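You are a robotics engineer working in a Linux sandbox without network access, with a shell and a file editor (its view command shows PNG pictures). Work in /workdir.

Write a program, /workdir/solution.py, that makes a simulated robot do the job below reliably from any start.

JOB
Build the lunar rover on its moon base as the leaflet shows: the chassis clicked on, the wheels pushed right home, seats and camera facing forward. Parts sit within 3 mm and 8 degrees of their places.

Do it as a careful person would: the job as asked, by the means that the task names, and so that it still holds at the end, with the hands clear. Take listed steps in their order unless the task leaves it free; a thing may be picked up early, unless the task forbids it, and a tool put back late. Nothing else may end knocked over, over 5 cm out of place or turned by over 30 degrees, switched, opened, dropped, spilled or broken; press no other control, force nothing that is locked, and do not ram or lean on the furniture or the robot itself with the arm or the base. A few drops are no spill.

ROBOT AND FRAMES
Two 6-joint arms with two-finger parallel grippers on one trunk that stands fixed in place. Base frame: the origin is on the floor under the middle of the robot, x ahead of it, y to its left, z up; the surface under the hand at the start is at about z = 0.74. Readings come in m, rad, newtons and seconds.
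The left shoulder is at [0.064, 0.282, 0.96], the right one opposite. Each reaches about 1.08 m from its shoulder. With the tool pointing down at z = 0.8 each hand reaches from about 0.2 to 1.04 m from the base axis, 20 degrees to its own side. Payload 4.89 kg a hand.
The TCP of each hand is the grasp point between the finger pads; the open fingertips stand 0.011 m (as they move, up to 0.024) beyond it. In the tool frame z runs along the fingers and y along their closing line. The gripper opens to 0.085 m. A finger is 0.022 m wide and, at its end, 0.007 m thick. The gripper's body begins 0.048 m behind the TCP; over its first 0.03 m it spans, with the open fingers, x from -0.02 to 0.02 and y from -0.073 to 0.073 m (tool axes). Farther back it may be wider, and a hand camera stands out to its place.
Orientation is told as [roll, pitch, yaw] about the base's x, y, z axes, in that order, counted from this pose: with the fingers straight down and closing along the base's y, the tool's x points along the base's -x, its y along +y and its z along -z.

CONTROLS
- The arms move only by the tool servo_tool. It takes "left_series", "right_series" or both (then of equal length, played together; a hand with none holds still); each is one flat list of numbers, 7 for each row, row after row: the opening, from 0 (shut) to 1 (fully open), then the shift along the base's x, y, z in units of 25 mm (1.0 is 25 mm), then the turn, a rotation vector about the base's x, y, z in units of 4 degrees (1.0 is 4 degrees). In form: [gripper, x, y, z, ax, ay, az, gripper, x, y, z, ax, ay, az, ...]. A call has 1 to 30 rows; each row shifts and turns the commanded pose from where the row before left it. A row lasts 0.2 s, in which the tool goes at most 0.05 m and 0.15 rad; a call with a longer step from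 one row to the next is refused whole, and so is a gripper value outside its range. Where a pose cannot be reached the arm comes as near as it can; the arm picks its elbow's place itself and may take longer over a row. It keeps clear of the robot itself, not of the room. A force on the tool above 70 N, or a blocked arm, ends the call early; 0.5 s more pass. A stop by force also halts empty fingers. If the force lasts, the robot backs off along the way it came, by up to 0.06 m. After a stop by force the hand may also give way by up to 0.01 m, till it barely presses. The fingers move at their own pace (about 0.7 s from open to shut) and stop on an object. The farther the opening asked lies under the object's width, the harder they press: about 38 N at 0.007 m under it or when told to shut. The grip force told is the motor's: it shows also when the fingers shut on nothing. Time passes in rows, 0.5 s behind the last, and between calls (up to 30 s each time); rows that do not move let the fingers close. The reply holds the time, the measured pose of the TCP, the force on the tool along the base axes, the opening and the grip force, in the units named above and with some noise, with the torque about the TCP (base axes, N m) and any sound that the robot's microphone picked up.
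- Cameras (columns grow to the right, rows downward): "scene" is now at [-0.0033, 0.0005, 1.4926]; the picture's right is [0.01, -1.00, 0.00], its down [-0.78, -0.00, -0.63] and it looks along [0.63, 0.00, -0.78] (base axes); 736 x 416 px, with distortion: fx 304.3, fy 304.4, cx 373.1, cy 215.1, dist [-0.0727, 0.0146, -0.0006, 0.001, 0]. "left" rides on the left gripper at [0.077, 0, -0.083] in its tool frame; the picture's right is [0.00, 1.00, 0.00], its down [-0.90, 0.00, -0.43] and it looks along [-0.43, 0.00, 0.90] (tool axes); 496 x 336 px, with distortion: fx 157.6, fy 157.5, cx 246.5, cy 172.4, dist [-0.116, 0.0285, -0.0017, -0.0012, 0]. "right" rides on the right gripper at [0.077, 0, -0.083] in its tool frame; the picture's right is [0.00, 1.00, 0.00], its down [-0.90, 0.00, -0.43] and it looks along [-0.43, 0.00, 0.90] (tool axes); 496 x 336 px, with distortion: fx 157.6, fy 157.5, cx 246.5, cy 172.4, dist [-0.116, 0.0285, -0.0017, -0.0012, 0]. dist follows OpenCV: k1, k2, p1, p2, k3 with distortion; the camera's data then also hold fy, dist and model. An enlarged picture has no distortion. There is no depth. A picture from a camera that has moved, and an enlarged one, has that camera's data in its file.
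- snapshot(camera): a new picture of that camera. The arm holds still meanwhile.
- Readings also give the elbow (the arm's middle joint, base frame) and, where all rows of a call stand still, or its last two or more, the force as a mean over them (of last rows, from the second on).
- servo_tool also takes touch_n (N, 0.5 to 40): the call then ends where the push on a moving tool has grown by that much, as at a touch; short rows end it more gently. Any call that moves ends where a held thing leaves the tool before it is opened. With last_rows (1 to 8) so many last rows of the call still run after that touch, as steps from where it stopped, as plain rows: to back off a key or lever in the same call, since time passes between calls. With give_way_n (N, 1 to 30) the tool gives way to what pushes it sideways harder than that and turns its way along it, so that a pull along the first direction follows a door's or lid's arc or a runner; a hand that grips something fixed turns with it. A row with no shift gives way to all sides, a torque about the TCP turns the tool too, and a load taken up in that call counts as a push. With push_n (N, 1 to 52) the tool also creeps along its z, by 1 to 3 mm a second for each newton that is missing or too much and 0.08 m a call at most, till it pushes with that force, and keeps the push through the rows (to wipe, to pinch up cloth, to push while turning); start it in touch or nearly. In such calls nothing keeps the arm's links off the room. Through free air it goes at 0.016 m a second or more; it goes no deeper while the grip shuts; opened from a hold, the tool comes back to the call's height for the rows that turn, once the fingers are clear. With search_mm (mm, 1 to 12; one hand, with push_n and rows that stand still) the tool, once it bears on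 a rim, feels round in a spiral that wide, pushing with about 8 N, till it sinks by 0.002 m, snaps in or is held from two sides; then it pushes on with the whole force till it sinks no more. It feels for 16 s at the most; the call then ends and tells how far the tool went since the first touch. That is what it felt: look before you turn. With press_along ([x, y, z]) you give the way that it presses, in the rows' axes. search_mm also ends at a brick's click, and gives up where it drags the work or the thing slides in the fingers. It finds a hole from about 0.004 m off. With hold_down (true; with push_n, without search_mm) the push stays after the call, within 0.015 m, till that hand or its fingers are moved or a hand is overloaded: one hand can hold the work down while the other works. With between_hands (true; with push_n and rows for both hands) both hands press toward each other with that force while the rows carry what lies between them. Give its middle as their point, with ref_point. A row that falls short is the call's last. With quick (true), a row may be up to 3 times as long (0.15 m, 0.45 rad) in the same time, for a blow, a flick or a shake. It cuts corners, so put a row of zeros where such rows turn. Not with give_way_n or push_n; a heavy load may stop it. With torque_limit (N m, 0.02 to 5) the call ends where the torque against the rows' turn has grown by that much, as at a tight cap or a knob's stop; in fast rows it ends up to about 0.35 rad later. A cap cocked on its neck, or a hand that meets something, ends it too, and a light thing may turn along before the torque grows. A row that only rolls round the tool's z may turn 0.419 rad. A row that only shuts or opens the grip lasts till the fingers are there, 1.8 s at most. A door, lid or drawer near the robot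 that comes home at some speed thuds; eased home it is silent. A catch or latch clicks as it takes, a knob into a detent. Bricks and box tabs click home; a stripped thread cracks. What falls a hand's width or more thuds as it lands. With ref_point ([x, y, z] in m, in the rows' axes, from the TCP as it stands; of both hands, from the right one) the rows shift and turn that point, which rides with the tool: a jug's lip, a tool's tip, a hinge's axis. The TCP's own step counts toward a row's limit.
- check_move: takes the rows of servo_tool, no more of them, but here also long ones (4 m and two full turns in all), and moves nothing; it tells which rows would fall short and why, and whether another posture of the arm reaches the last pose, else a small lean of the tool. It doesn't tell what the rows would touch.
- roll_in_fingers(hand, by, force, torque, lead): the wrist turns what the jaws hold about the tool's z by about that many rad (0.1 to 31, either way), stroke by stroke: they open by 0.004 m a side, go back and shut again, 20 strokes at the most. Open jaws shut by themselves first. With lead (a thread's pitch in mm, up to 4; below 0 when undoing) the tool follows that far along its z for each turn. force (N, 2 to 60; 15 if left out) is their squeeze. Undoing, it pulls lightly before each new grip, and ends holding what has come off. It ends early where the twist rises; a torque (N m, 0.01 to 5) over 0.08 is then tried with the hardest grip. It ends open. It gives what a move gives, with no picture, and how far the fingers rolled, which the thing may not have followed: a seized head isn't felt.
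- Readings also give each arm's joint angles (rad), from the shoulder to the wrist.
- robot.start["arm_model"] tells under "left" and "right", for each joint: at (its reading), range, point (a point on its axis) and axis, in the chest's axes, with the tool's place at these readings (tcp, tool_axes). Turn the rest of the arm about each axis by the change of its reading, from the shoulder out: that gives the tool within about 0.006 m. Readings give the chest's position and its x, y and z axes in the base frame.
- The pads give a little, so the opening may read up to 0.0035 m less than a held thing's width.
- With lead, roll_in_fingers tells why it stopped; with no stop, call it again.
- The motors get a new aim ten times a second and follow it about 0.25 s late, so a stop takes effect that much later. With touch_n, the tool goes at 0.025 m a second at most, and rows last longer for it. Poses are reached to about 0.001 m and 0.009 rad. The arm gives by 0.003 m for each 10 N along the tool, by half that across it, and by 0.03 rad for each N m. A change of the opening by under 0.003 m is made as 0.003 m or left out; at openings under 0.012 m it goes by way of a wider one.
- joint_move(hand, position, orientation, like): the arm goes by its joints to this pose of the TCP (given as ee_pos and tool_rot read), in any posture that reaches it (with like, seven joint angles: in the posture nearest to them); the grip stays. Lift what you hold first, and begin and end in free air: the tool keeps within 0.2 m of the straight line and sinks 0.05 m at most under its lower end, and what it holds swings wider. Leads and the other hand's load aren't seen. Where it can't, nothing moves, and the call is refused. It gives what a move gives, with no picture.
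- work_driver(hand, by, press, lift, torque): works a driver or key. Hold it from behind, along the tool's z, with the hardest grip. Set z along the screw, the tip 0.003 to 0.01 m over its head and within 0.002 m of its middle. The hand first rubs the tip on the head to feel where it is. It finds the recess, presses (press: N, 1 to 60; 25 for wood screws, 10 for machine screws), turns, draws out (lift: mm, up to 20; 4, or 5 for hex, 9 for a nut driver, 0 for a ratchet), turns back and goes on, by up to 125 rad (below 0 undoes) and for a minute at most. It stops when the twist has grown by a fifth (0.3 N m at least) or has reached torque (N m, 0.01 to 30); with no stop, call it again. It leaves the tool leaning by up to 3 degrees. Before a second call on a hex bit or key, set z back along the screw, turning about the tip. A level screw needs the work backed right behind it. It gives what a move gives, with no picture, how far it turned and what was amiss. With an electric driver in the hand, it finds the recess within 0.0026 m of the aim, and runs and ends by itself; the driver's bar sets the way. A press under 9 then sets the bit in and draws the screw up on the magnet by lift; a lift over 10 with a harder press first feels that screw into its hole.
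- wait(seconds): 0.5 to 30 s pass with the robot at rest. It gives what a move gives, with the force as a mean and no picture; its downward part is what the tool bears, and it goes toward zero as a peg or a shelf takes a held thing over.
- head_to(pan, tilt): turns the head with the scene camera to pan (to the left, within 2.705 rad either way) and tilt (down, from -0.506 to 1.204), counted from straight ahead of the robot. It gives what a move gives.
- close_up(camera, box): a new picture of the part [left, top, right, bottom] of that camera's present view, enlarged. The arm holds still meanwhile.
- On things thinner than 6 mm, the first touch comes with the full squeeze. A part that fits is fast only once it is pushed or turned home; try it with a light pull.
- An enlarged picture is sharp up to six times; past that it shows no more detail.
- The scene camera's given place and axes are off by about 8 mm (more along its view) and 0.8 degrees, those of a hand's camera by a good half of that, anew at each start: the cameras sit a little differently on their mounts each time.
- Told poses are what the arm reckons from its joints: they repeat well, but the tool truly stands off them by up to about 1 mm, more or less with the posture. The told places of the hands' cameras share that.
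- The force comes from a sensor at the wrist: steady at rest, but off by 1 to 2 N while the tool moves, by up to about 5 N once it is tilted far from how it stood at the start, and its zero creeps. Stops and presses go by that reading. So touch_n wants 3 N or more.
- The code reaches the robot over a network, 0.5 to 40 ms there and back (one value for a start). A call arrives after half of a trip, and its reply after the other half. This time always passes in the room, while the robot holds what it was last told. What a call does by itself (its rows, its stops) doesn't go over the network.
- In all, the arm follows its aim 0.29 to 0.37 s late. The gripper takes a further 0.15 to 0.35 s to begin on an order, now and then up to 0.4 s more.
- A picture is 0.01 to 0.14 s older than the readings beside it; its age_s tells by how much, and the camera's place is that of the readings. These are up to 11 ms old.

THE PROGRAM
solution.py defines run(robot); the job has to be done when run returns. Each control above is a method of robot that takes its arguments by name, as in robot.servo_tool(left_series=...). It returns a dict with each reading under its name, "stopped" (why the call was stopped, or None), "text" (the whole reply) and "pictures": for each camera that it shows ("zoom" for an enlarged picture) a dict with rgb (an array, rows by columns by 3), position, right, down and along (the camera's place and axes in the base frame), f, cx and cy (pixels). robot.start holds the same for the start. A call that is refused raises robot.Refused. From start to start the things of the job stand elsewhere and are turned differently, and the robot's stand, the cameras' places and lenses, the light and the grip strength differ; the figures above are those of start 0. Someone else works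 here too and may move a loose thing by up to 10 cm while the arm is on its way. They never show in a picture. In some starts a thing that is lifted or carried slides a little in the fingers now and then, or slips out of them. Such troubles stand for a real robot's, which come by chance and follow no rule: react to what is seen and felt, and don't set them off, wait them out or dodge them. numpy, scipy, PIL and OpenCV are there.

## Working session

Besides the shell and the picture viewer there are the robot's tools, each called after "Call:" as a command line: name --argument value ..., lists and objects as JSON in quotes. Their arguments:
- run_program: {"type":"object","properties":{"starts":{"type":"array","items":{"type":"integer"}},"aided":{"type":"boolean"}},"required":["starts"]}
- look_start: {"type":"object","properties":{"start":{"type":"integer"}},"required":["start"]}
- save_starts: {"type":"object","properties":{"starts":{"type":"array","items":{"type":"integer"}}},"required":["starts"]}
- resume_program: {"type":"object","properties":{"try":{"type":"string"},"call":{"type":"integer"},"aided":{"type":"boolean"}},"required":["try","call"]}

Start 0 reads:
t: 0.0
left_ee_pos: [0.6058, 0.304, 1.0107]
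left_tool_rot: [0.0, 0.0, 0.002]
left_ft_force: [0.0, 0.0, 0.0]
left_ft_torque: [0.0, 0.0, 0.0]
left_width: 0.0853
left_finger_force: 0.2
left_joint angles: [-0.033, 0.168, 0.0, 1.731, 1.901, 1.571, -0.031]
left_elbow: [0.131, 0.415, 1.3791]
right_ee_pos: [0.6807, -0.3342, 0.9969]
right_tool_rot: [0.0, 0.0, 0.002]
right_ft_force: [0.0, 0.0, 0.0]
right_ft_torque: [0.0, 0.0, 0.0]
right_width: 0.0853
right_finger_force: 0.0
right_joint angles: [-0.079, 0.335, 0.0, 1.555, 1.89, 1.571, -0.079]
right_elbow: [0.2, -0.4241, 1.361]
chest position: [-0.0001, -0.0002, 0.96]
chest axes: [[1.0, 0.0004, 0.0], [-0.0004, 1.0, 0.0], [0.0, 0.0, 1.0]]
head pan, tilt: [0.005, 0.89]
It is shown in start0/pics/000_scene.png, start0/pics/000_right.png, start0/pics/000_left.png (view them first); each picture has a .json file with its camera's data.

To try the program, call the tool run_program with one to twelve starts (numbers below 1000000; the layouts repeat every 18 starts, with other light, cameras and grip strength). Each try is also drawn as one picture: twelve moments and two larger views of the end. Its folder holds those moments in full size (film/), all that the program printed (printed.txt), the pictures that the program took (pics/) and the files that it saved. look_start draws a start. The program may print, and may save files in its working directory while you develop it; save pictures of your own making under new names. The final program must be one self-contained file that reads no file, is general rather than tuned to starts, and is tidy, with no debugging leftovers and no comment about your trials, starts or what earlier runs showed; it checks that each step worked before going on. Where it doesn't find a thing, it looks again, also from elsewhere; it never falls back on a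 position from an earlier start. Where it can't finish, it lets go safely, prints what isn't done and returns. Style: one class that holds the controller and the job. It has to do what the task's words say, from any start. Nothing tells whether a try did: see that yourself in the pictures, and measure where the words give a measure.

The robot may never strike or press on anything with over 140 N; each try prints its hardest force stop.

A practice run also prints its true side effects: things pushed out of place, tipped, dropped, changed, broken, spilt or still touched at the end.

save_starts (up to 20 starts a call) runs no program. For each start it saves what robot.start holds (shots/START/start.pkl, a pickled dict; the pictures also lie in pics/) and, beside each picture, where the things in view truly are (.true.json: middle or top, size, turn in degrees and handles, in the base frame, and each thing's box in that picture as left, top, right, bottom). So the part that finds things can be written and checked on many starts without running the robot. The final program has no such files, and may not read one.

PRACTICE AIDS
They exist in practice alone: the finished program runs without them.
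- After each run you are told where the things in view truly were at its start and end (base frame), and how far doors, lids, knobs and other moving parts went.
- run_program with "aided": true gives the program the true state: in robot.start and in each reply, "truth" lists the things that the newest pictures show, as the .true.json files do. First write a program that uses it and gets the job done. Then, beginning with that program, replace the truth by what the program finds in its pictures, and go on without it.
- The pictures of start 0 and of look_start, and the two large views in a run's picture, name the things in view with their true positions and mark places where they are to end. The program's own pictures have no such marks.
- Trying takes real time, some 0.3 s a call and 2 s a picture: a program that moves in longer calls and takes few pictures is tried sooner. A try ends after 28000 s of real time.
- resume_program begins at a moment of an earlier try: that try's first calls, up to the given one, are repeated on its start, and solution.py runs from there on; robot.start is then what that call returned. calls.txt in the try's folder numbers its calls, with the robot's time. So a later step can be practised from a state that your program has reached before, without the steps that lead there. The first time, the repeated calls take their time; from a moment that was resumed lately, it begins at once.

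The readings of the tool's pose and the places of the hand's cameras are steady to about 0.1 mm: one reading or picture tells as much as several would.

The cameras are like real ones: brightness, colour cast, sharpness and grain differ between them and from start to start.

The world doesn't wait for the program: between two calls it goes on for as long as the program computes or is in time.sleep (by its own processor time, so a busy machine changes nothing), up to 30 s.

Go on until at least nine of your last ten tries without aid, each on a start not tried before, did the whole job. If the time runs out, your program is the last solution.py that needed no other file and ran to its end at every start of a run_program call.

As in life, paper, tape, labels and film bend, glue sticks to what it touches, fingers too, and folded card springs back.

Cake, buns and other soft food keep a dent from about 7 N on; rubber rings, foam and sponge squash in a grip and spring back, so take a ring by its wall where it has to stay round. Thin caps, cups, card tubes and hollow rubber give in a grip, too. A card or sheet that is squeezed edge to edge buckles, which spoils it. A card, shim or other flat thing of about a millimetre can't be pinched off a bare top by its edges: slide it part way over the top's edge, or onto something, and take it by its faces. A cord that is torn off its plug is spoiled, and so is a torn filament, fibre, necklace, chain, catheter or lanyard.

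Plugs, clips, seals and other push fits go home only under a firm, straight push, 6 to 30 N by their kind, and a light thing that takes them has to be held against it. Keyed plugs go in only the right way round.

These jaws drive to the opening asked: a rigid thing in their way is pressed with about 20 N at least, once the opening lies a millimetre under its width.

```bash
cd /workdir; ls -laR . | head -50; cat start0/pics/*.json; nproc; free -g; python3 -c "import cv2, scipy, numpy, sys; print(cv2.__version__, scipy.__version__, numpy.__version__, sys.version)"; pip list 2>/dev/null
```

```text
.:
total 16
drwxr-xr-x  4 agent agent 4096 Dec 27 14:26 .
drwxr-xr-x 22 root  root  4096 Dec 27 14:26 ..
drwxr-xr-x  2 agent agent 4096 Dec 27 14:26 pics
drwxr-xr-x  3 agent agent 4096 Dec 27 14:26 start0

./pics:
total 8
drwxr-xr-x 2 agent agent 4096 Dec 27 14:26 .
drwxr-xr-x 4 agent agent 4096 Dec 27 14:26 ..

./start0:
total 12
drwxr-xr-x 3 agent agent 4096 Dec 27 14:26 .
drwxr-xr-x 4 agent agent 4096 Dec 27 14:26 ..
drwxr-xr-x 2 agent agent 4096 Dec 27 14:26 pics

./start0/pics:
total 972
drwxr-xr-x 2 agent agent   4096 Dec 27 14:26 .
drwxr-xr-x 3 agent agent   4096 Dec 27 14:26 ..
-rw-r--r-- 1 agent agent    274 Jan  1  1970 000_left.json
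-rw-r--r-- 1 agent agent 243344 Jan  1  1970 000_left.png
-rw-r--r-- 1 agent agent    273 Jan  1  1970 000_right.json
-rw-r--r-- 1 agent agent 230081 Jan  1  1970 000_right.png
-rw-r--r-- 1 agent agent    274 Jan  1  1970 000_scene.json
-rw-r--r-- 1 agent agent 492407 Jan  1  1970 000_scene.png
{"position": [0.5292, 0.3037, 1.0941], "right": [-0.003, 1.0, -0.0006], "down": [0.9028, 0.0029, 0.4299], "along": [0.4299, 0.0007, -0.9028], "f": 157.6, "cx": 246.5, "cy": 172.4, "fy": 157.5, "dist": [-0.116, 0.0285, -0.0017, -0.0012, 0], "model": "radial", "age_s": 0.029}{"position": [0.604, -0.3339, 1.0798], "right": [-0.0025, 1.0, -0.001], "down": [0.9029, 0.0028, 0.4297], "along": [0.4297, 0.0002, -0.9029], "f": 157.6, "cx": 246.5, "cy": 172.4, "fy": 157.5, "dist": [-0.116, 0.0285, -0.0017, -0.0012, 0], "model": "radial", "age_s": 0.03}{"position": [-0.0033, 0.0005, 1.4926], "right": [0.0061, -1.0, 0.0], "down": [-0.7771, -0.0047, -0.6294], "along": [0.6294, 0.0038, -0.7771], "f": 304.3, "cx": 373.1, "cy": 215.1, "fy": 304.4, "dist": [-0.0727, 0.0146, -0.0006, 0.001, 0], "model": "radial", "age_s": 0.055}2
               total        used        free      shared  buff/cache   available
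Mem:               3           0           3           0           0           3
Swap:              0           0           0
4.12.0 1.16.1 2.3.5 3.13.15 (main, Aug  5 2026, 12:25:43) [GCC 15.3.0]
```

View /workdir/start0/pics/000_scene.png

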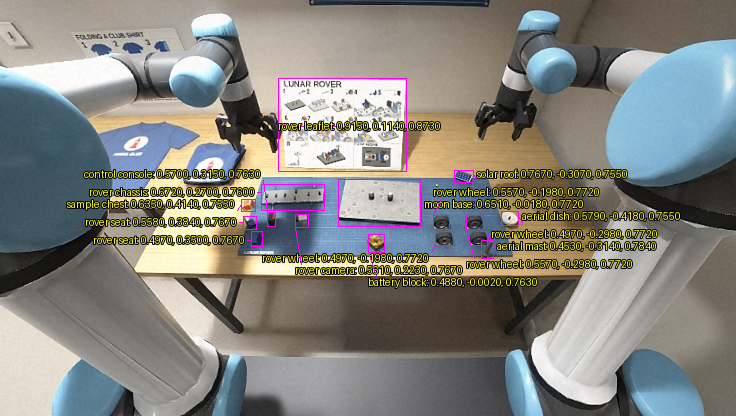

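View /workdir/start0/pics/000_left.png

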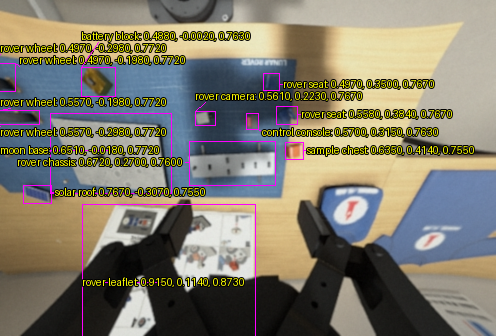

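View /workdir/start0/pics/000_right.png

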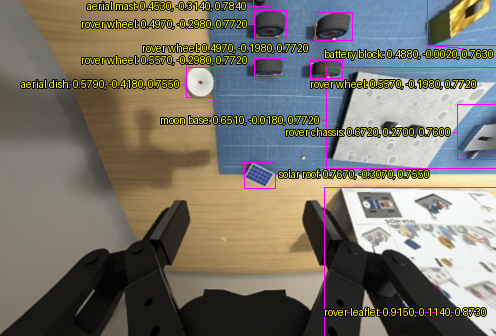

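```bash
cd /workdir; cat > solution.py <<'EOF'
import numpy as np, pickle
from PIL import Image
def run(robot):
    s=robot.start
    print({k:(v if k not in('pictures',) else list(v)) for k,v in s.items()})
    def cu(name,cam,box):
        r=robot.close_up(camera=cam,box=box)
        p=r['pictures']['zoom']
        print(name,p['rgb'].shape,{k:v for k,v in p.items() if k!='rgb'})
        print(r['text'])
        Image.fromarray(p['rgb']).save(name+'.png')
    cu('leaf','scene',[270,72,415,178])
    cu('leaf1','scene',[275,75,345,125])
    cu('leaf2','scene',[340,75,410,125])
    cu('leaf3','scene',[275,120,345,175])
    cu('leaf4','scene',[340,120,410,175])
    cu('m1','scene',[230,175,340,260])
    cu('m2','scene',[325,170,435,260])
    cu('m3','scene',[420,165,530,265])
EOF
```

```text
(no output)
```

Call:
run_program --starts '[0]' --aided true

```text
start 0: the program ran to its end; ended at 1 s after 8 calls; force stops 0; side effects: none; picture: runs/001_start0/film.png
truly, at the start (base frame, m): moon base middle [0.651, -0.018, 0.772], turned -95.0 degrees; rover wheel middle [0.497, -0.198, 0.772], turned -90.0 degrees; rover wheel middle [0.557, -0.198, 0.772], turned -90.0 degrees; rover wheel middle [0.497, -0.298, 0.772], turned -90.0 degrees; rover wheel middle [0.557, -0.298, 0.772], turned -90.0 degrees; rover seat middle [0.558, 0.384, 0.767], turned 127.0 degrees; rover seat middle [0.497, 0.35, 0.767], turned -95.0 degrees; control console middle [0.57, 0.315, 0.763], turned -88.0 degrees; sample chest middle [0.635, 0.414, 0.755], turned -170.0 degrees; rover camera middle [0.561, 0.223, 0.767], turned -78.0 degrees; battery block middle [0.488, -0.002, 0.763], turned -49.0 degrees; solar roof middle [0.767, -0.307, 0.755], turned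 -28.0 degrees; aerial mast middle [0.453, -0.314, 0.784], turned 7.0 degrees; aerial dish middle [0.579, -0.418, 0.755], turned -30.0 degrees; rover chassis middle [0.672, 0.27, 0.76], turned -87.0 degrees; rover leaflet middle [0.915, 0.114, 0.873], turned -92.0 degrees
truly, at the end (base frame, m): moon base middle [0.651, -0.018, 0.772], turned -95.0 degrees; rover wheel middle [0.497, -0.198, 0.772], turned -90.0 degrees; rover wheel middle [0.557, -0.198, 0.772], turned -90.0 degrees; rover wheel middle [0.497, -0.298, 0.772], turned -90.0 degrees; rover wheel middle [0.557, -0.298, 0.772], turned -90.0 degrees; rover seat middle [0.558, 0.384, 0.767], turned 127.0 degrees; rover seat middle [0.497, 0.35, 0.767], turned -95.0 degrees; control console middle [0.57, 0.315, 0.763], turned -88.0 degrees; sample chest middle [0.635, 0.414, 0.755], turned -170.0 degrees; rover camera middle [0.561, 0.223, 0.767], turned -78.0 degrees; battery block middle [0.488, -0.002, 0.763], turned -49.0 degrees; solar roof middle [0.767, -0.307, 0.755], turned -28.0 degrees; aerial mast middle [0.453, -0.314, 0.784], turned 7.0 degrees; aerial dish middle [0.579, -0.418, 0.755], turned -30.0 degrees; rover chassis middle [0.672, 0.27, 0.76], turned -87.0 degrees; rover leaflet middle [0.915, 0.114, 0.873], turned -92.0 degrees
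 {'position': array([-3.3000e-03,  5.0000e-04,  1.4926e+00]), 'right': array([ 0.0058, -1.    ,  0.    ]), 'down': array([-0.7771, -0.0046, -0.6294]), 'along': array([ 0.6294,  0.0036, -0.7771]), 'f': 1157.9, 'cx': 488.3, 'cy': 557.1, 'age_s': 0.052}
3.81 times; it has an f, cx and cy of its own
leaf1 (416, 736, 3) {'position': array([-3.3000e-03,  5.0000e-04,  1.4926e+00]), 'right': array([ 0.0056, -1.    ,  0.    ]), 'down': array([-0.7771, -0.0044, -0.6294]), 'along': array([ 0.6294,  0.0036, -0.7771]), 'f': 2406.2, 'cx': 877.3, 'cy': 1132.5, 'age_s': 0.042}
7.91 times; it has an f, cx and cy of its own
leaf2 (416, 736, 3) {'position': array([-3.3000e-03,  5.0000e-04,  1.4926e+00]), 'right': array([ 0.0057, -1.    ,  0.    ]), 'down': array([-0.7771, -0.0044, -0.6294]), 'along': array([ 0.6294,  0.0036, -0.7771]), 'f': 2448.6, 'cx': 353.3, 'cy': 1144.5, 'age_s': 0.03}
8.05 times; it has an f, cx and cy of its own
leaf3 (416, 736, 3) {'position': array([-3.3000e-03,  5.0000e-04,  1.4926e+00]), 'right': array([ 0.0057, -1.    ,  0.    ]), 'down': array([-0.7771, -0.0044, -0.6294]), 'along': array([ 0.6294,  0.0036, -0.7771]), 'f': 2246.6, 'cx': 839.7, 'cy': 712.1, 'age_s': 0.03}
7.38 times; it has an f, cx and cy of its own
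leaf4 (416, 736, 3) {'position': array([-3.3000e-03,  5.0000e-04,  1.4926e+00]), 'right': array([ 0.0057, -1.    ,  0.    ]), 'down': array([-0.7771, -0.0044, -0.6294]), 'along': array([ 0.6294,  0.0036, -0.7771]), 'f': 2276.0, 'cx': 353.9, 'cy': 716.0, 'age_s': 0.031}
7.48 times; it has an f, cx and cy of its own
m1 (416, 736, 3) {'position': array([-3.3000e-03,  5.0000e-04,  1.4926e+00]), 'right': array([ 0.0057, -1.    ,  0.    ]), 'down': array([-0.7771, -0.0044, -0.6294]), 'along': array([ 0.6294,  0.0036, -0.7771]), 'f': 1463.0, 'cx': 798.1, 'cy': 195.8, 'age_s': 0.051}
4.81 times; it has an f, cx and cy of its own
m2 (416, 736, 3) {'position': array([-3.3000e-03,  5.0000e-04,  1.4926e+00]), 'right': array([ 0.0057, -1.    ,  0.    ]), 'down': array([-0.7771, -0.0044, -0.6294]), 'along': array([ 0.6294,  0.0036, -0.7771]), 'f': 1402.4, 'cx': 336.0, 'cy': 208.3, 'age_s': 0.052}
4.61 times; it has an f, cx and cy of its own
m3 (416, 736, 3) {'position': array([-3.3000e-03,  5.0000e-04,  1.4926e+00]), 'right': array([ 0.0057, -1.    ,  0.    ]), 'down': array([-0.7771, -0.0044, -0.6294]), 'along': array([ 0.6294,  0.0036, -0.7771]), 'f': 1240.7, 'cx': -54.0, 'cy': 208.1, 'age_s': 0.052}
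4.08 times; it has an f, cx and cy of its own
```

Call:
save_starts --starts '[0,1,2,3,4,5,6,7,8,9,10,11,12,13,14,15,16,17]'

```text
shots/0: start.pkl, pics/000_scene.true.json, pics/000_right.true.json, pics/000_left.true.json
shots/1: start.pkl, pics/000_scene.true.json, pics/000_right.true.json, pics/000_left.true.json
shots/2: start.pkl, pics/000_scene.true.json, pics/000_right.true.json, pics/000_left.true.json
shots/3: start.pkl, pics/000_scene.true.json, pics/000_right.true.json, pics/000_left.true.json
shots/4: start.pkl, pics/000_scene.true.json, pics/000_right.true.json, pics/000_left.true.json
shots/5: start.pkl, pics/000_scene.true.json, pics/000_right.true.json, pics/000_left.true.json
shots/6: start.pkl, pics/000_scene.true.json, pics/000_right.true.json, pics/000_left.true.json
shots/7: start.pkl, pics/000_scene.true.json, pics/000_right.true.json, pics/000_left.true.json
shots/8: start.pkl, pics/000_scene.true.json, pics/000_right.true.json, pics/000_left.true.json
shots/9: start.pkl, pics/000_scene.true.json, pics/000_right.true.json, pics/000_left.true.json
shots/10: start.pkl, pics/000_scene.true.json, pics/000_right.true.json, pics/000_left.true.json
shots/11: start.pkl, pics/000_scene.true.json, pics/000_right.true.json, pics/000_left.true.json
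shots/12: start.pkl, pics/000_scene.true.json, pics/000_right.true.json, pics/000_left.true.json
shots/13: start.pkl, pics/000_scene.true.json, pics/000_right.true.json, pics/000_left.true.json
shots/14: start.pkl, pics/000_scene.true.json, pics/000_right.true.json, pics/000_left.true.json
shots/15: start.pkl, pics/000_scene.true.json, pics/000_right.true.json, pics/000_left.true.json
shots/16: start.pkl, pics/000_scene.true.json, pics/000_right.true.json, pics/000_left.true.json
shots/17: start.pkl, pics/000_scene.true.json, pics/000_right.true.json, pics/000_left.true.json
```

```bash
cd /workdir; ls -R runs | head -60; head -c 9000 runs/001_start0/printed.txt; echo; cat shots/0/pics/000_scene.true.json
```

```text
runs:
001_start0

runs/001_start0:
calls.txt
film
film.png
leaf.png
leaf1.png
leaf2.png
leaf3.png
leaf4.png
m1.png
m2.png
m3.png
pics
printed.txt
solution.py

runs/001_start0/film:
00_0s.png
01_0s.png
02_0s.png
03_0s.png
04_0s.png
05_0s.png
06_1s.png
07_1s.png
08_1s.png
09_1s.png
10_1s.png
11_1s.png

runs/001_start0/pics:
000_left.json
000_left.png
000_right.json
000_right.png
000_scene.json
000_scene.png
001_zoom.json
001_zoom.png
002_zoom.json
002_zoom.png
003_zoom.json
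003_zoom.png
004_zoom.json
004_zoom.png
005_zoom.json
005_zoom.png
006_zoom.json
006_zoom.png
007_zoom.json
007_zoom.png
008_zoom.json
008_zoom.png
{'stopped': None, 'text': 't: 0.0\nleft_ee_pos: [0.6058, 0.304, 1.0107]\nleft_tool_rot: [0.0, 0.0, 0.002]\nleft_ft_force: [0.0, 0.0, 0.0]\nleft_ft_torque: [0.0, 0.0, 0.0]\nleft_width: 0.0853\nleft_finger_force: 0.2\nleft_joint angles: [-0.033, 0.168, 0.0, 1.731, 1.901, 1.571, -0.031]\nleft_elbow: [0.131, 0.415, 1.3791]\nright_ee_pos: [0.6807, -0.3342, 0.9969]\nright_tool_rot: [0.0, 0.0, 0.002]\nright_ft_force: [0.0, 0.0, 0.0]\nright_ft_torque: [0.0, 0.0, 0.0]\nright_width: 0.0853\nright_finger_force: 0.0\nright_joint angles: [-0.079, 0.335, 0.0, 1.555, 1.89, 1.571, -0.079]\nright_elbow: [0.2, -0.4241, 1.361]\nchest position: [-0.0001, -0.0002, 0.96]\nchest axes: [[1.0, 0.0004, 0.0], [-0.0004, 1.0, 0.0], [0.0, 0.0, 1.0]]\nhead pan, tilt: [0.005, 0.89]', 't': 0.0, 'left_ee_pos': [0.6058, 0.304, 1.0107], 'left_tool_rot': [0.0, 0.0, 0.002], 'left_ft_force': [0.0, 0.0, 0.0], 'left_ft_torque': [0.0, 0.0, 0.0], 'left_width': 0.0853, 'left_finger_force': 0.2, 'left_joint angles': [-0.033, 0.168, 0.0, 1.731, 1.901, 1.571, -0.031], 'left_elbow': [0.131, 0.415, 1.3791], 'right_ee_pos': [0.6807, -0.3342, 0.9969], 'right_tool_rot': [0.0, 0.0, 0.002], 'right_ft_force': [0.0, 0.0, 0.0], 'right_ft_torque': [0.0, 0.0, 0.0], 'right_width': 0.0853, 'right_finger_force': 0.0, 'right_joint angles': [-0.079, 0.335, 0.0, 1.555, 1.89, 1.571, -0.079], 'right_elbow': [0.2, -0.4241, 1.361], 'chest position': [-0.0001, -0.0002, 0.96], 'chest axes': [[1.0, 0.0004, 0.0], [-0.0004, 1.0, 0.0], [0.0, 0.0, 1.0]], 'head pan, tilt': [0.005, 0.89], 'truth': [{'name': 'moon base', 'centre': [0.651, -0.018, 0.772], 'size': [0.25, 0.17, 0.048], 'yaw': -95.0, 'tilt':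 0, 'foot_top_z': [0.748, 0.796]}, {'name': 'rover wheel', 'centre': [0.497, -0.198, 0.772], 'size': [0.048, 0.048, 0.018], 'yaw': -90.0, 'tilt': 90, 'foot_top_z': [0.747, 0.797]}, {'name': 'rover wheel', 'centre': [0.557, -0.198, 0.772], 'size': [0.048, 0.048, 0.018], 'yaw': -90.0, 'tilt': 90, 'foot_top_z': [0.747, 0.797]}, {'name': 'rover wheel', 'centre': [0.497, -0.298, 0.772], 'size': [0.048, 0.048, 0.018], 'yaw': -90.0, 'tilt': 90, 'foot_top_z': [0.747, 0.797]}, {'name': 'rover wheel', 'centre': [0.557, -0.298, 0.772], 'size': [0.048, 0.048, 0.018], 'yaw': -90.0, 'tilt': 90, 'foot_top_z': [0.747, 0.797]}, {'name': 'rover seat', 'centre': [0.558, 0.384, 0.767], 'size': [0.024, 0.025, 0.039], 'yaw': 127.0, 'tilt': 0, 'foot_top_z': [0.748, 0.787]}, {'name': 'rover seat', 'centre': [0.497, 0.35, 0.767], 'size': [0.024, 0.025, 0.039], 'yaw': -95.0, 'tilt': 0, 'foot_top_z': [0.748, 0.787]}, {'name': 'control console', 'centre': [0.57, 0.315, 0.763], 'size': [0.022, 0.03, 0.03], 'yaw': -88.0, 'tilt': 0, 'foot_top_z': [0.748, 0.778]}, {'name': 'sample chest', 'centre': [0.635, 0.414, 0.755], 'size': [0.026, 0.036, 0.02], 'yaw': -170.0, 'tilt': 15, 'foot_top_z': [0.74, 0.769]}, {'name': 'rover camera', 'centre': [0.561, 0.223, 0.767], 'size': [0.033, 0.02, 0.038], 'yaw': -78.0, 'tilt': 0, 'foot_top_z': [0.748, 0.786]}, {'name': 'battery block', 'centre': [0.488, -0.002, 0.763], 'size': [0.032, 0.038, 0.03], 'yaw': -49.0, 'tilt': 0, 'foot_top_z': [0.748, 0.778]}, {'name': 'solar roof', 'centre': [0.767, -0.307, 0.755], 'size': [0.04, 0.056, 0.014], 'yaw': -28.0, 'tilt': 0, 'foot_top_z': [0.748, 0.762]}, {'name': 'aerial mast', 'centre': [0.453, -0.314, 0.784], 'size': [0.02, 0.02, 0.072], 'yaw': 7.0, 'tilt': 0, 'foot_top_z': [0.748, 0.82]}, {'name': 'aerial dish', 'centre':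 [0.579, -0.418, 0.755], 'size': [0.048, 0.048, 0.031], 'yaw': -30.0, 'tilt': 0, 'foot_top_z': [0.74, 0.771]}, {'name': 'rover chassis', 'centre': [0.672, 0.27, 0.76], 'size': [0.2, 0.105, 0.024], 'yaw': -87.0, 'tilt': 0, 'foot_top_z': [0.748, 0.772]}, {'name': 'rover leaflet', 'centre': [0.915, 0.114, 0.873], 'size': [0.42, 0.193, 0.265], 'yaw': -92.0, 'tilt': 0, 'foot_top_z': [0.74, 1.005]}], 'pictures': ['scene', 'right', 'left'], 'arm_model': {'left': {'at': [-0.03264, 0.16703, 0.0, 1.73206, 1.89997, 1.57045, -0.03176], 'range': [[-2.96706, 2.96706], [-1.65806, 1.95477], [0.0, 0.0], [0.03491, 2.86234], [-1.15192, 4.76475], [-2.96706, 2.96706], [-3.05433, 3.05433]], 'point': [[0.06, 0.42, 0.0], [0.0645, 0.2821, 0.0], [0.0645, 0.2821, 0.0], [0.1308, 0.4153, 0.4191], [0.5017, 0.4274, 0.2927], [0.5058, 0.3005, 0.2927], [0.6059, 0.3037, 0.1928]], 'axis': [[0.0, 0.0, -1.0], [-0.0326, 0.9995, 0.0], [0.0, 0.0, 0.0], [-0.0326, 0.9995, 0.0], [0.0326, -0.9995, 0.0], [0.9995, 0.0326, 0.0008], [-0.0008, 0.0004, 1.0]], 'slides': [False, False, False, False, False, False, False], 'tcp': [0.606, 0.3036, 0.0507], 'tool_axes': [[-1.0, -0.0008, -0.0008], [-0.0008, 1.0, -0.0004], [0.0008, -0.0004, -1.0]]}, 'right': {'at': [-0.07854, 0.33458, 0.0, 1.55439, 1.88949, 1.57149, -0.07906], 'range': [[-2.96706, 2.96706], [-1.65806, 1.95477], [0.0, 0.0], [0.03491, 2.86234], [-1.15192, 4.76475], [-2.96706, 2.96706], [-3.05433, 3.05433]], 'point': [[0.06, -0.42, 0.0], [0.0708, -0.2824, 0.0], [0.0708, -0.2824, 0.0], [0.1997, -0.424, 0.4014], [0.5709, -0.4532, 0.2788], [0.5808, -0.3266, 0.2788], [0.6805, -0.3345, 0.1788]], 'axis': [[0.0, 0.0, 1.0], [0.0784, 0.9969, 0.0], [0.0, 0.0, 0.0], [0.0784, 0.9969, 0.0], [-0.0784, -0.9969, 0.0], [-0.9969, 0.0784, -0.0004], [0.0003, -0.0008, -1.0]], 'slides':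 [False, False, False, False, False, False, False], 'tcp': [0.6806, -0.3346, 0.0368], 'tool_axes': [[-1.0, -0.0005, -0.0003], [-0.0005, 1.0, -0.0008], [0.0003, -0.0008, -1.0]]}}}
leaf (416, 736, 3) {'position': array([-3.3000e-03,  5.0000e-04,  1.4926e+00]), 'right': array([ 0.0058, -1.    ,  0.    ]), 'down': array([-0.7771, -0.0046, -0.6294]), 'along': array([ 0.6294,  0.0036, -0.7771]), 'f': 1157.9, 'cx': 488.3, 'cy': 557.1, 'age_s': 0.052}
3.81 times; it has an f, cx and cy of its own
leaf1 (416, 736, 3) {'position': array([-3.3000e-03,  5.0000e-04,  1.4926e+00]), 'right': array([ 0.0056, -1.    ,  0.    ]), 'down': array([-0.7771, -0.0044, -0.6294]), 'along': array([ 0.6294,  0.0036, -0.7771]), 'f': 2406.2, 'cx': 877.3, 'cy': 1132.5, 'age_s': 0.042}
7.91 times; it has an f, cx and cy of its own
leaf2 (416, 736, 3) {'position': array([-3.3000e-03,  5.0000e-04,  1.4926e+00]), 'right': array([ 0.0057, -1.    ,  0.    ]), 'down': array([-0.7771, -0.0044, -0.6294]), 'along': array([ 0.6294,  0.0036, -0.7771]), 'f': 2448.6, 'cx': 353.3, 'cy': 1144.5, 'age_s': 0.03}
8.05 times; it has an f, cx and cy of its own
leaf3 (416, 736, 3) {'position': array([-3.3000e-03,  5.0000e-04,  1.4926e+00]), 'right': array([ 0.0057, -1.    ,  0.    ]), 'down': array([-0.7771, -0.0044, -0.6294]), 'along': array([ 0.6294,  0.0036, -0.7771]), 'f': 2246.6, 'cx': 839.7, 'cy': 712.1, 'age_s': 0.03}
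7.38 times; it has an f, cx and cy of its own
leaf4 (416, 736, 3) {'position': array([-3.3000e-03,  5.0000e-04,  1.4926e+00]), 'right': array([ 0.0057, -1.    ,  0.    ]), 'down': array([-0.7771, -0.0044, -0.6294]), 'along': array([ 0.6294,  0.0036, -0.7771]), 'f': 2276.0, 'cx': 353.9, 'cy': 716.0, 'age_s': 0.031}
7.48 times; it has an f, cx and cy of its own
m1 (416, 736, 3) {'position': array([-3.3000e-03,  5.0000e-04,  1.4926e+00]), 'right': array([ 0.0057, -1.    ,  0.    ]), 'down': array([-0.7771, -0.0044, -0.6294]), 'along': array([ 0.6294,  0.0036, -0.7771]), 'f': 1463.0, 'cx': 798.1, 'cy': 195.8, 'age_s': 0.051}
4.81 times; it has an f, cx and cy of its own
m2 (416, 736, 3) {'position': array([-3.3000e-03,  5.0000e-04,  1.4926e+00]), 'right': array([ 0.0057, -1.    ,  0.    ]), 'down': array([-0.7771, -0.0044, -0.6294]), 'along': array([ 0.6294,  0.0036, -0.7771]), 'f': 1402.4, 'cx': 336.0, 'cy': 208.3, 'age_s': 0.052}
4.61 times; it has an f, cx and cy of its own
m3 (416, 736, 3) {'position': array([-3.3000e-03,  5.0000e-04,  1.4926e+00]), 'right': array([ 0.0057, -1.    ,  0.    ]), 'down': array([-0.7771, -0.0044, -0.6294]), 'along': array([ 0.6294,  0.0036, -0.7771]), 'f': 1240.7, 'cx': -54.0, 'cy': 208.1, 'age_s': 0.052}
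4.08 times; it has an f, cx and cy of its own

{"time_s": 0.0, "things": [{"name": "moon base", "centre": [0.651, -0.018, 0.772], "size": [0.25, 0.17, 0.048], "yaw": -95.0, "tilt": 0, "foot_top_z": [0.748, 0.796], "box": [338, 179, 420, 226]}, {"name": "rover wheel", "centre": [0.497, -0.198, 0.772], "size": [0.048, 0.048, 0.018], "yaw": -90.0, "tilt": 90, "foot_top_z": [0.747, 0.797], "box": [435, 231, 453, 245]}, {"name": "rover wheel", "centre": [0.557, -0.198, 0.772], "size": [0.048, 0.048, 0.018], "yaw": -90.0, "tilt": 90, "foot_top_z": [0.747, 0.797], "box": [433, 215, 449, 229]}, {"name": "rover wheel", "centre": [0.497, -0.298, 0.772], "size": [0.048, 0.048, 0.018], "yaw": -90.0, "tilt": 90, "foot_top_z": [0.747, 0.797], "box": [469, 231, 487, 245]}, {"name": "rover wheel", "centre": [0.557, -0.298, 0.772], "size": [0.048, 0.048, 0.018], "yaw": -90.0, "tilt": 90, "foot_top_z": [0.747, 0.797], "box": [466, 215, 483, 229]}, {"name": "rover seat", "centre": [0.558, 0.384, 0.767], "size": [0.024, 0.025, 0.039], "yaw": 127.0, "tilt": 0, "foot_top_z": [0.748, 0.787], "box": [243, 216, 256, 229]}, {"name": "rover seat", "centre": [0.497, 0.35, 0.767], "size": [0.024, 0.025, 0.039], "yaw": -95.0, "tilt": 0, "foot_top_z": [0.748, 0.787], "box": [251, 231, 262, 246]}, {"name": "control console", "centre": [0.57, 0.315, 0.763], "size": [0.022, 0.03, 0.03], "yaw": -88.0, "tilt": 0, "foot_top_z": [0.748, 0.778], "box": [267, 212, 275, 226]}, {"name": "sample chest", "centre": [0.635, 0.414, 0.755], "size": [0.026, 0.036, 0.02], "yaw": -170.0, "tilt": 15, "foot_top_z": [0.74, 0.769], "box": [241, 199, 255, 211]}, {"name": "rover camera", "centre": [0.561, 0.223, 0.767], "size": [0.033, 0.02, 0.038], "yaw": -78.0, "tilt": 0, "foot_top_z": [0.748, 0.786], "box": [295, 214, 308,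 227]}, {"name": "battery block", "centre": [0.488, -0.002, 0.763], "size": [0.032, 0.038, 0.03], "yaw": -49.0, "tilt": 0, "foot_top_z": [0.748, 0.778], "box": [368, 234, 384, 252]}, {"name": "solar roof", "centre": [0.767, -0.307, 0.755], "size": [0.04, 0.056, 0.014], "yaw": -28.0, "tilt": 0, "foot_top_z": [0.748, 0.762], "box": [454, 170, 473, 182]}, {"name": "aerial mast", "centre": [0.453, -0.314, 0.784], "size": [0.02, 0.02, 0.072], "yaw": 7.0, "tilt": 0, "foot_top_z": [0.748, 0.82], "box": [481, 240, 493, 258]}, {"name": "aerial dish", "centre": [0.579, -0.418, 0.755], "size": [0.048, 0.048, 0.031], "yaw": -30.0, "tilt": 0, "foot_top_z": [0.74, 0.771], "box": [501, 211, 518, 225]}, {"name": "rover chassis", "centre": [0.672, 0.27, 0.76], "size": [0.2, 0.105, 0.024], "yaw": -87.0, "tilt": 0, "foot_top_z": [0.748, 0.772], "box": [261, 184, 324, 210]}, {"name": "rover leaflet", "centre": [0.915, 0.114, 0.873], "size": [0.42, 0.193, 0.265], "yaw": -92.0, "tilt": 0, "foot_top_z": [0.74, 1.005], "box": [278, 78, 406, 171]}]}
```

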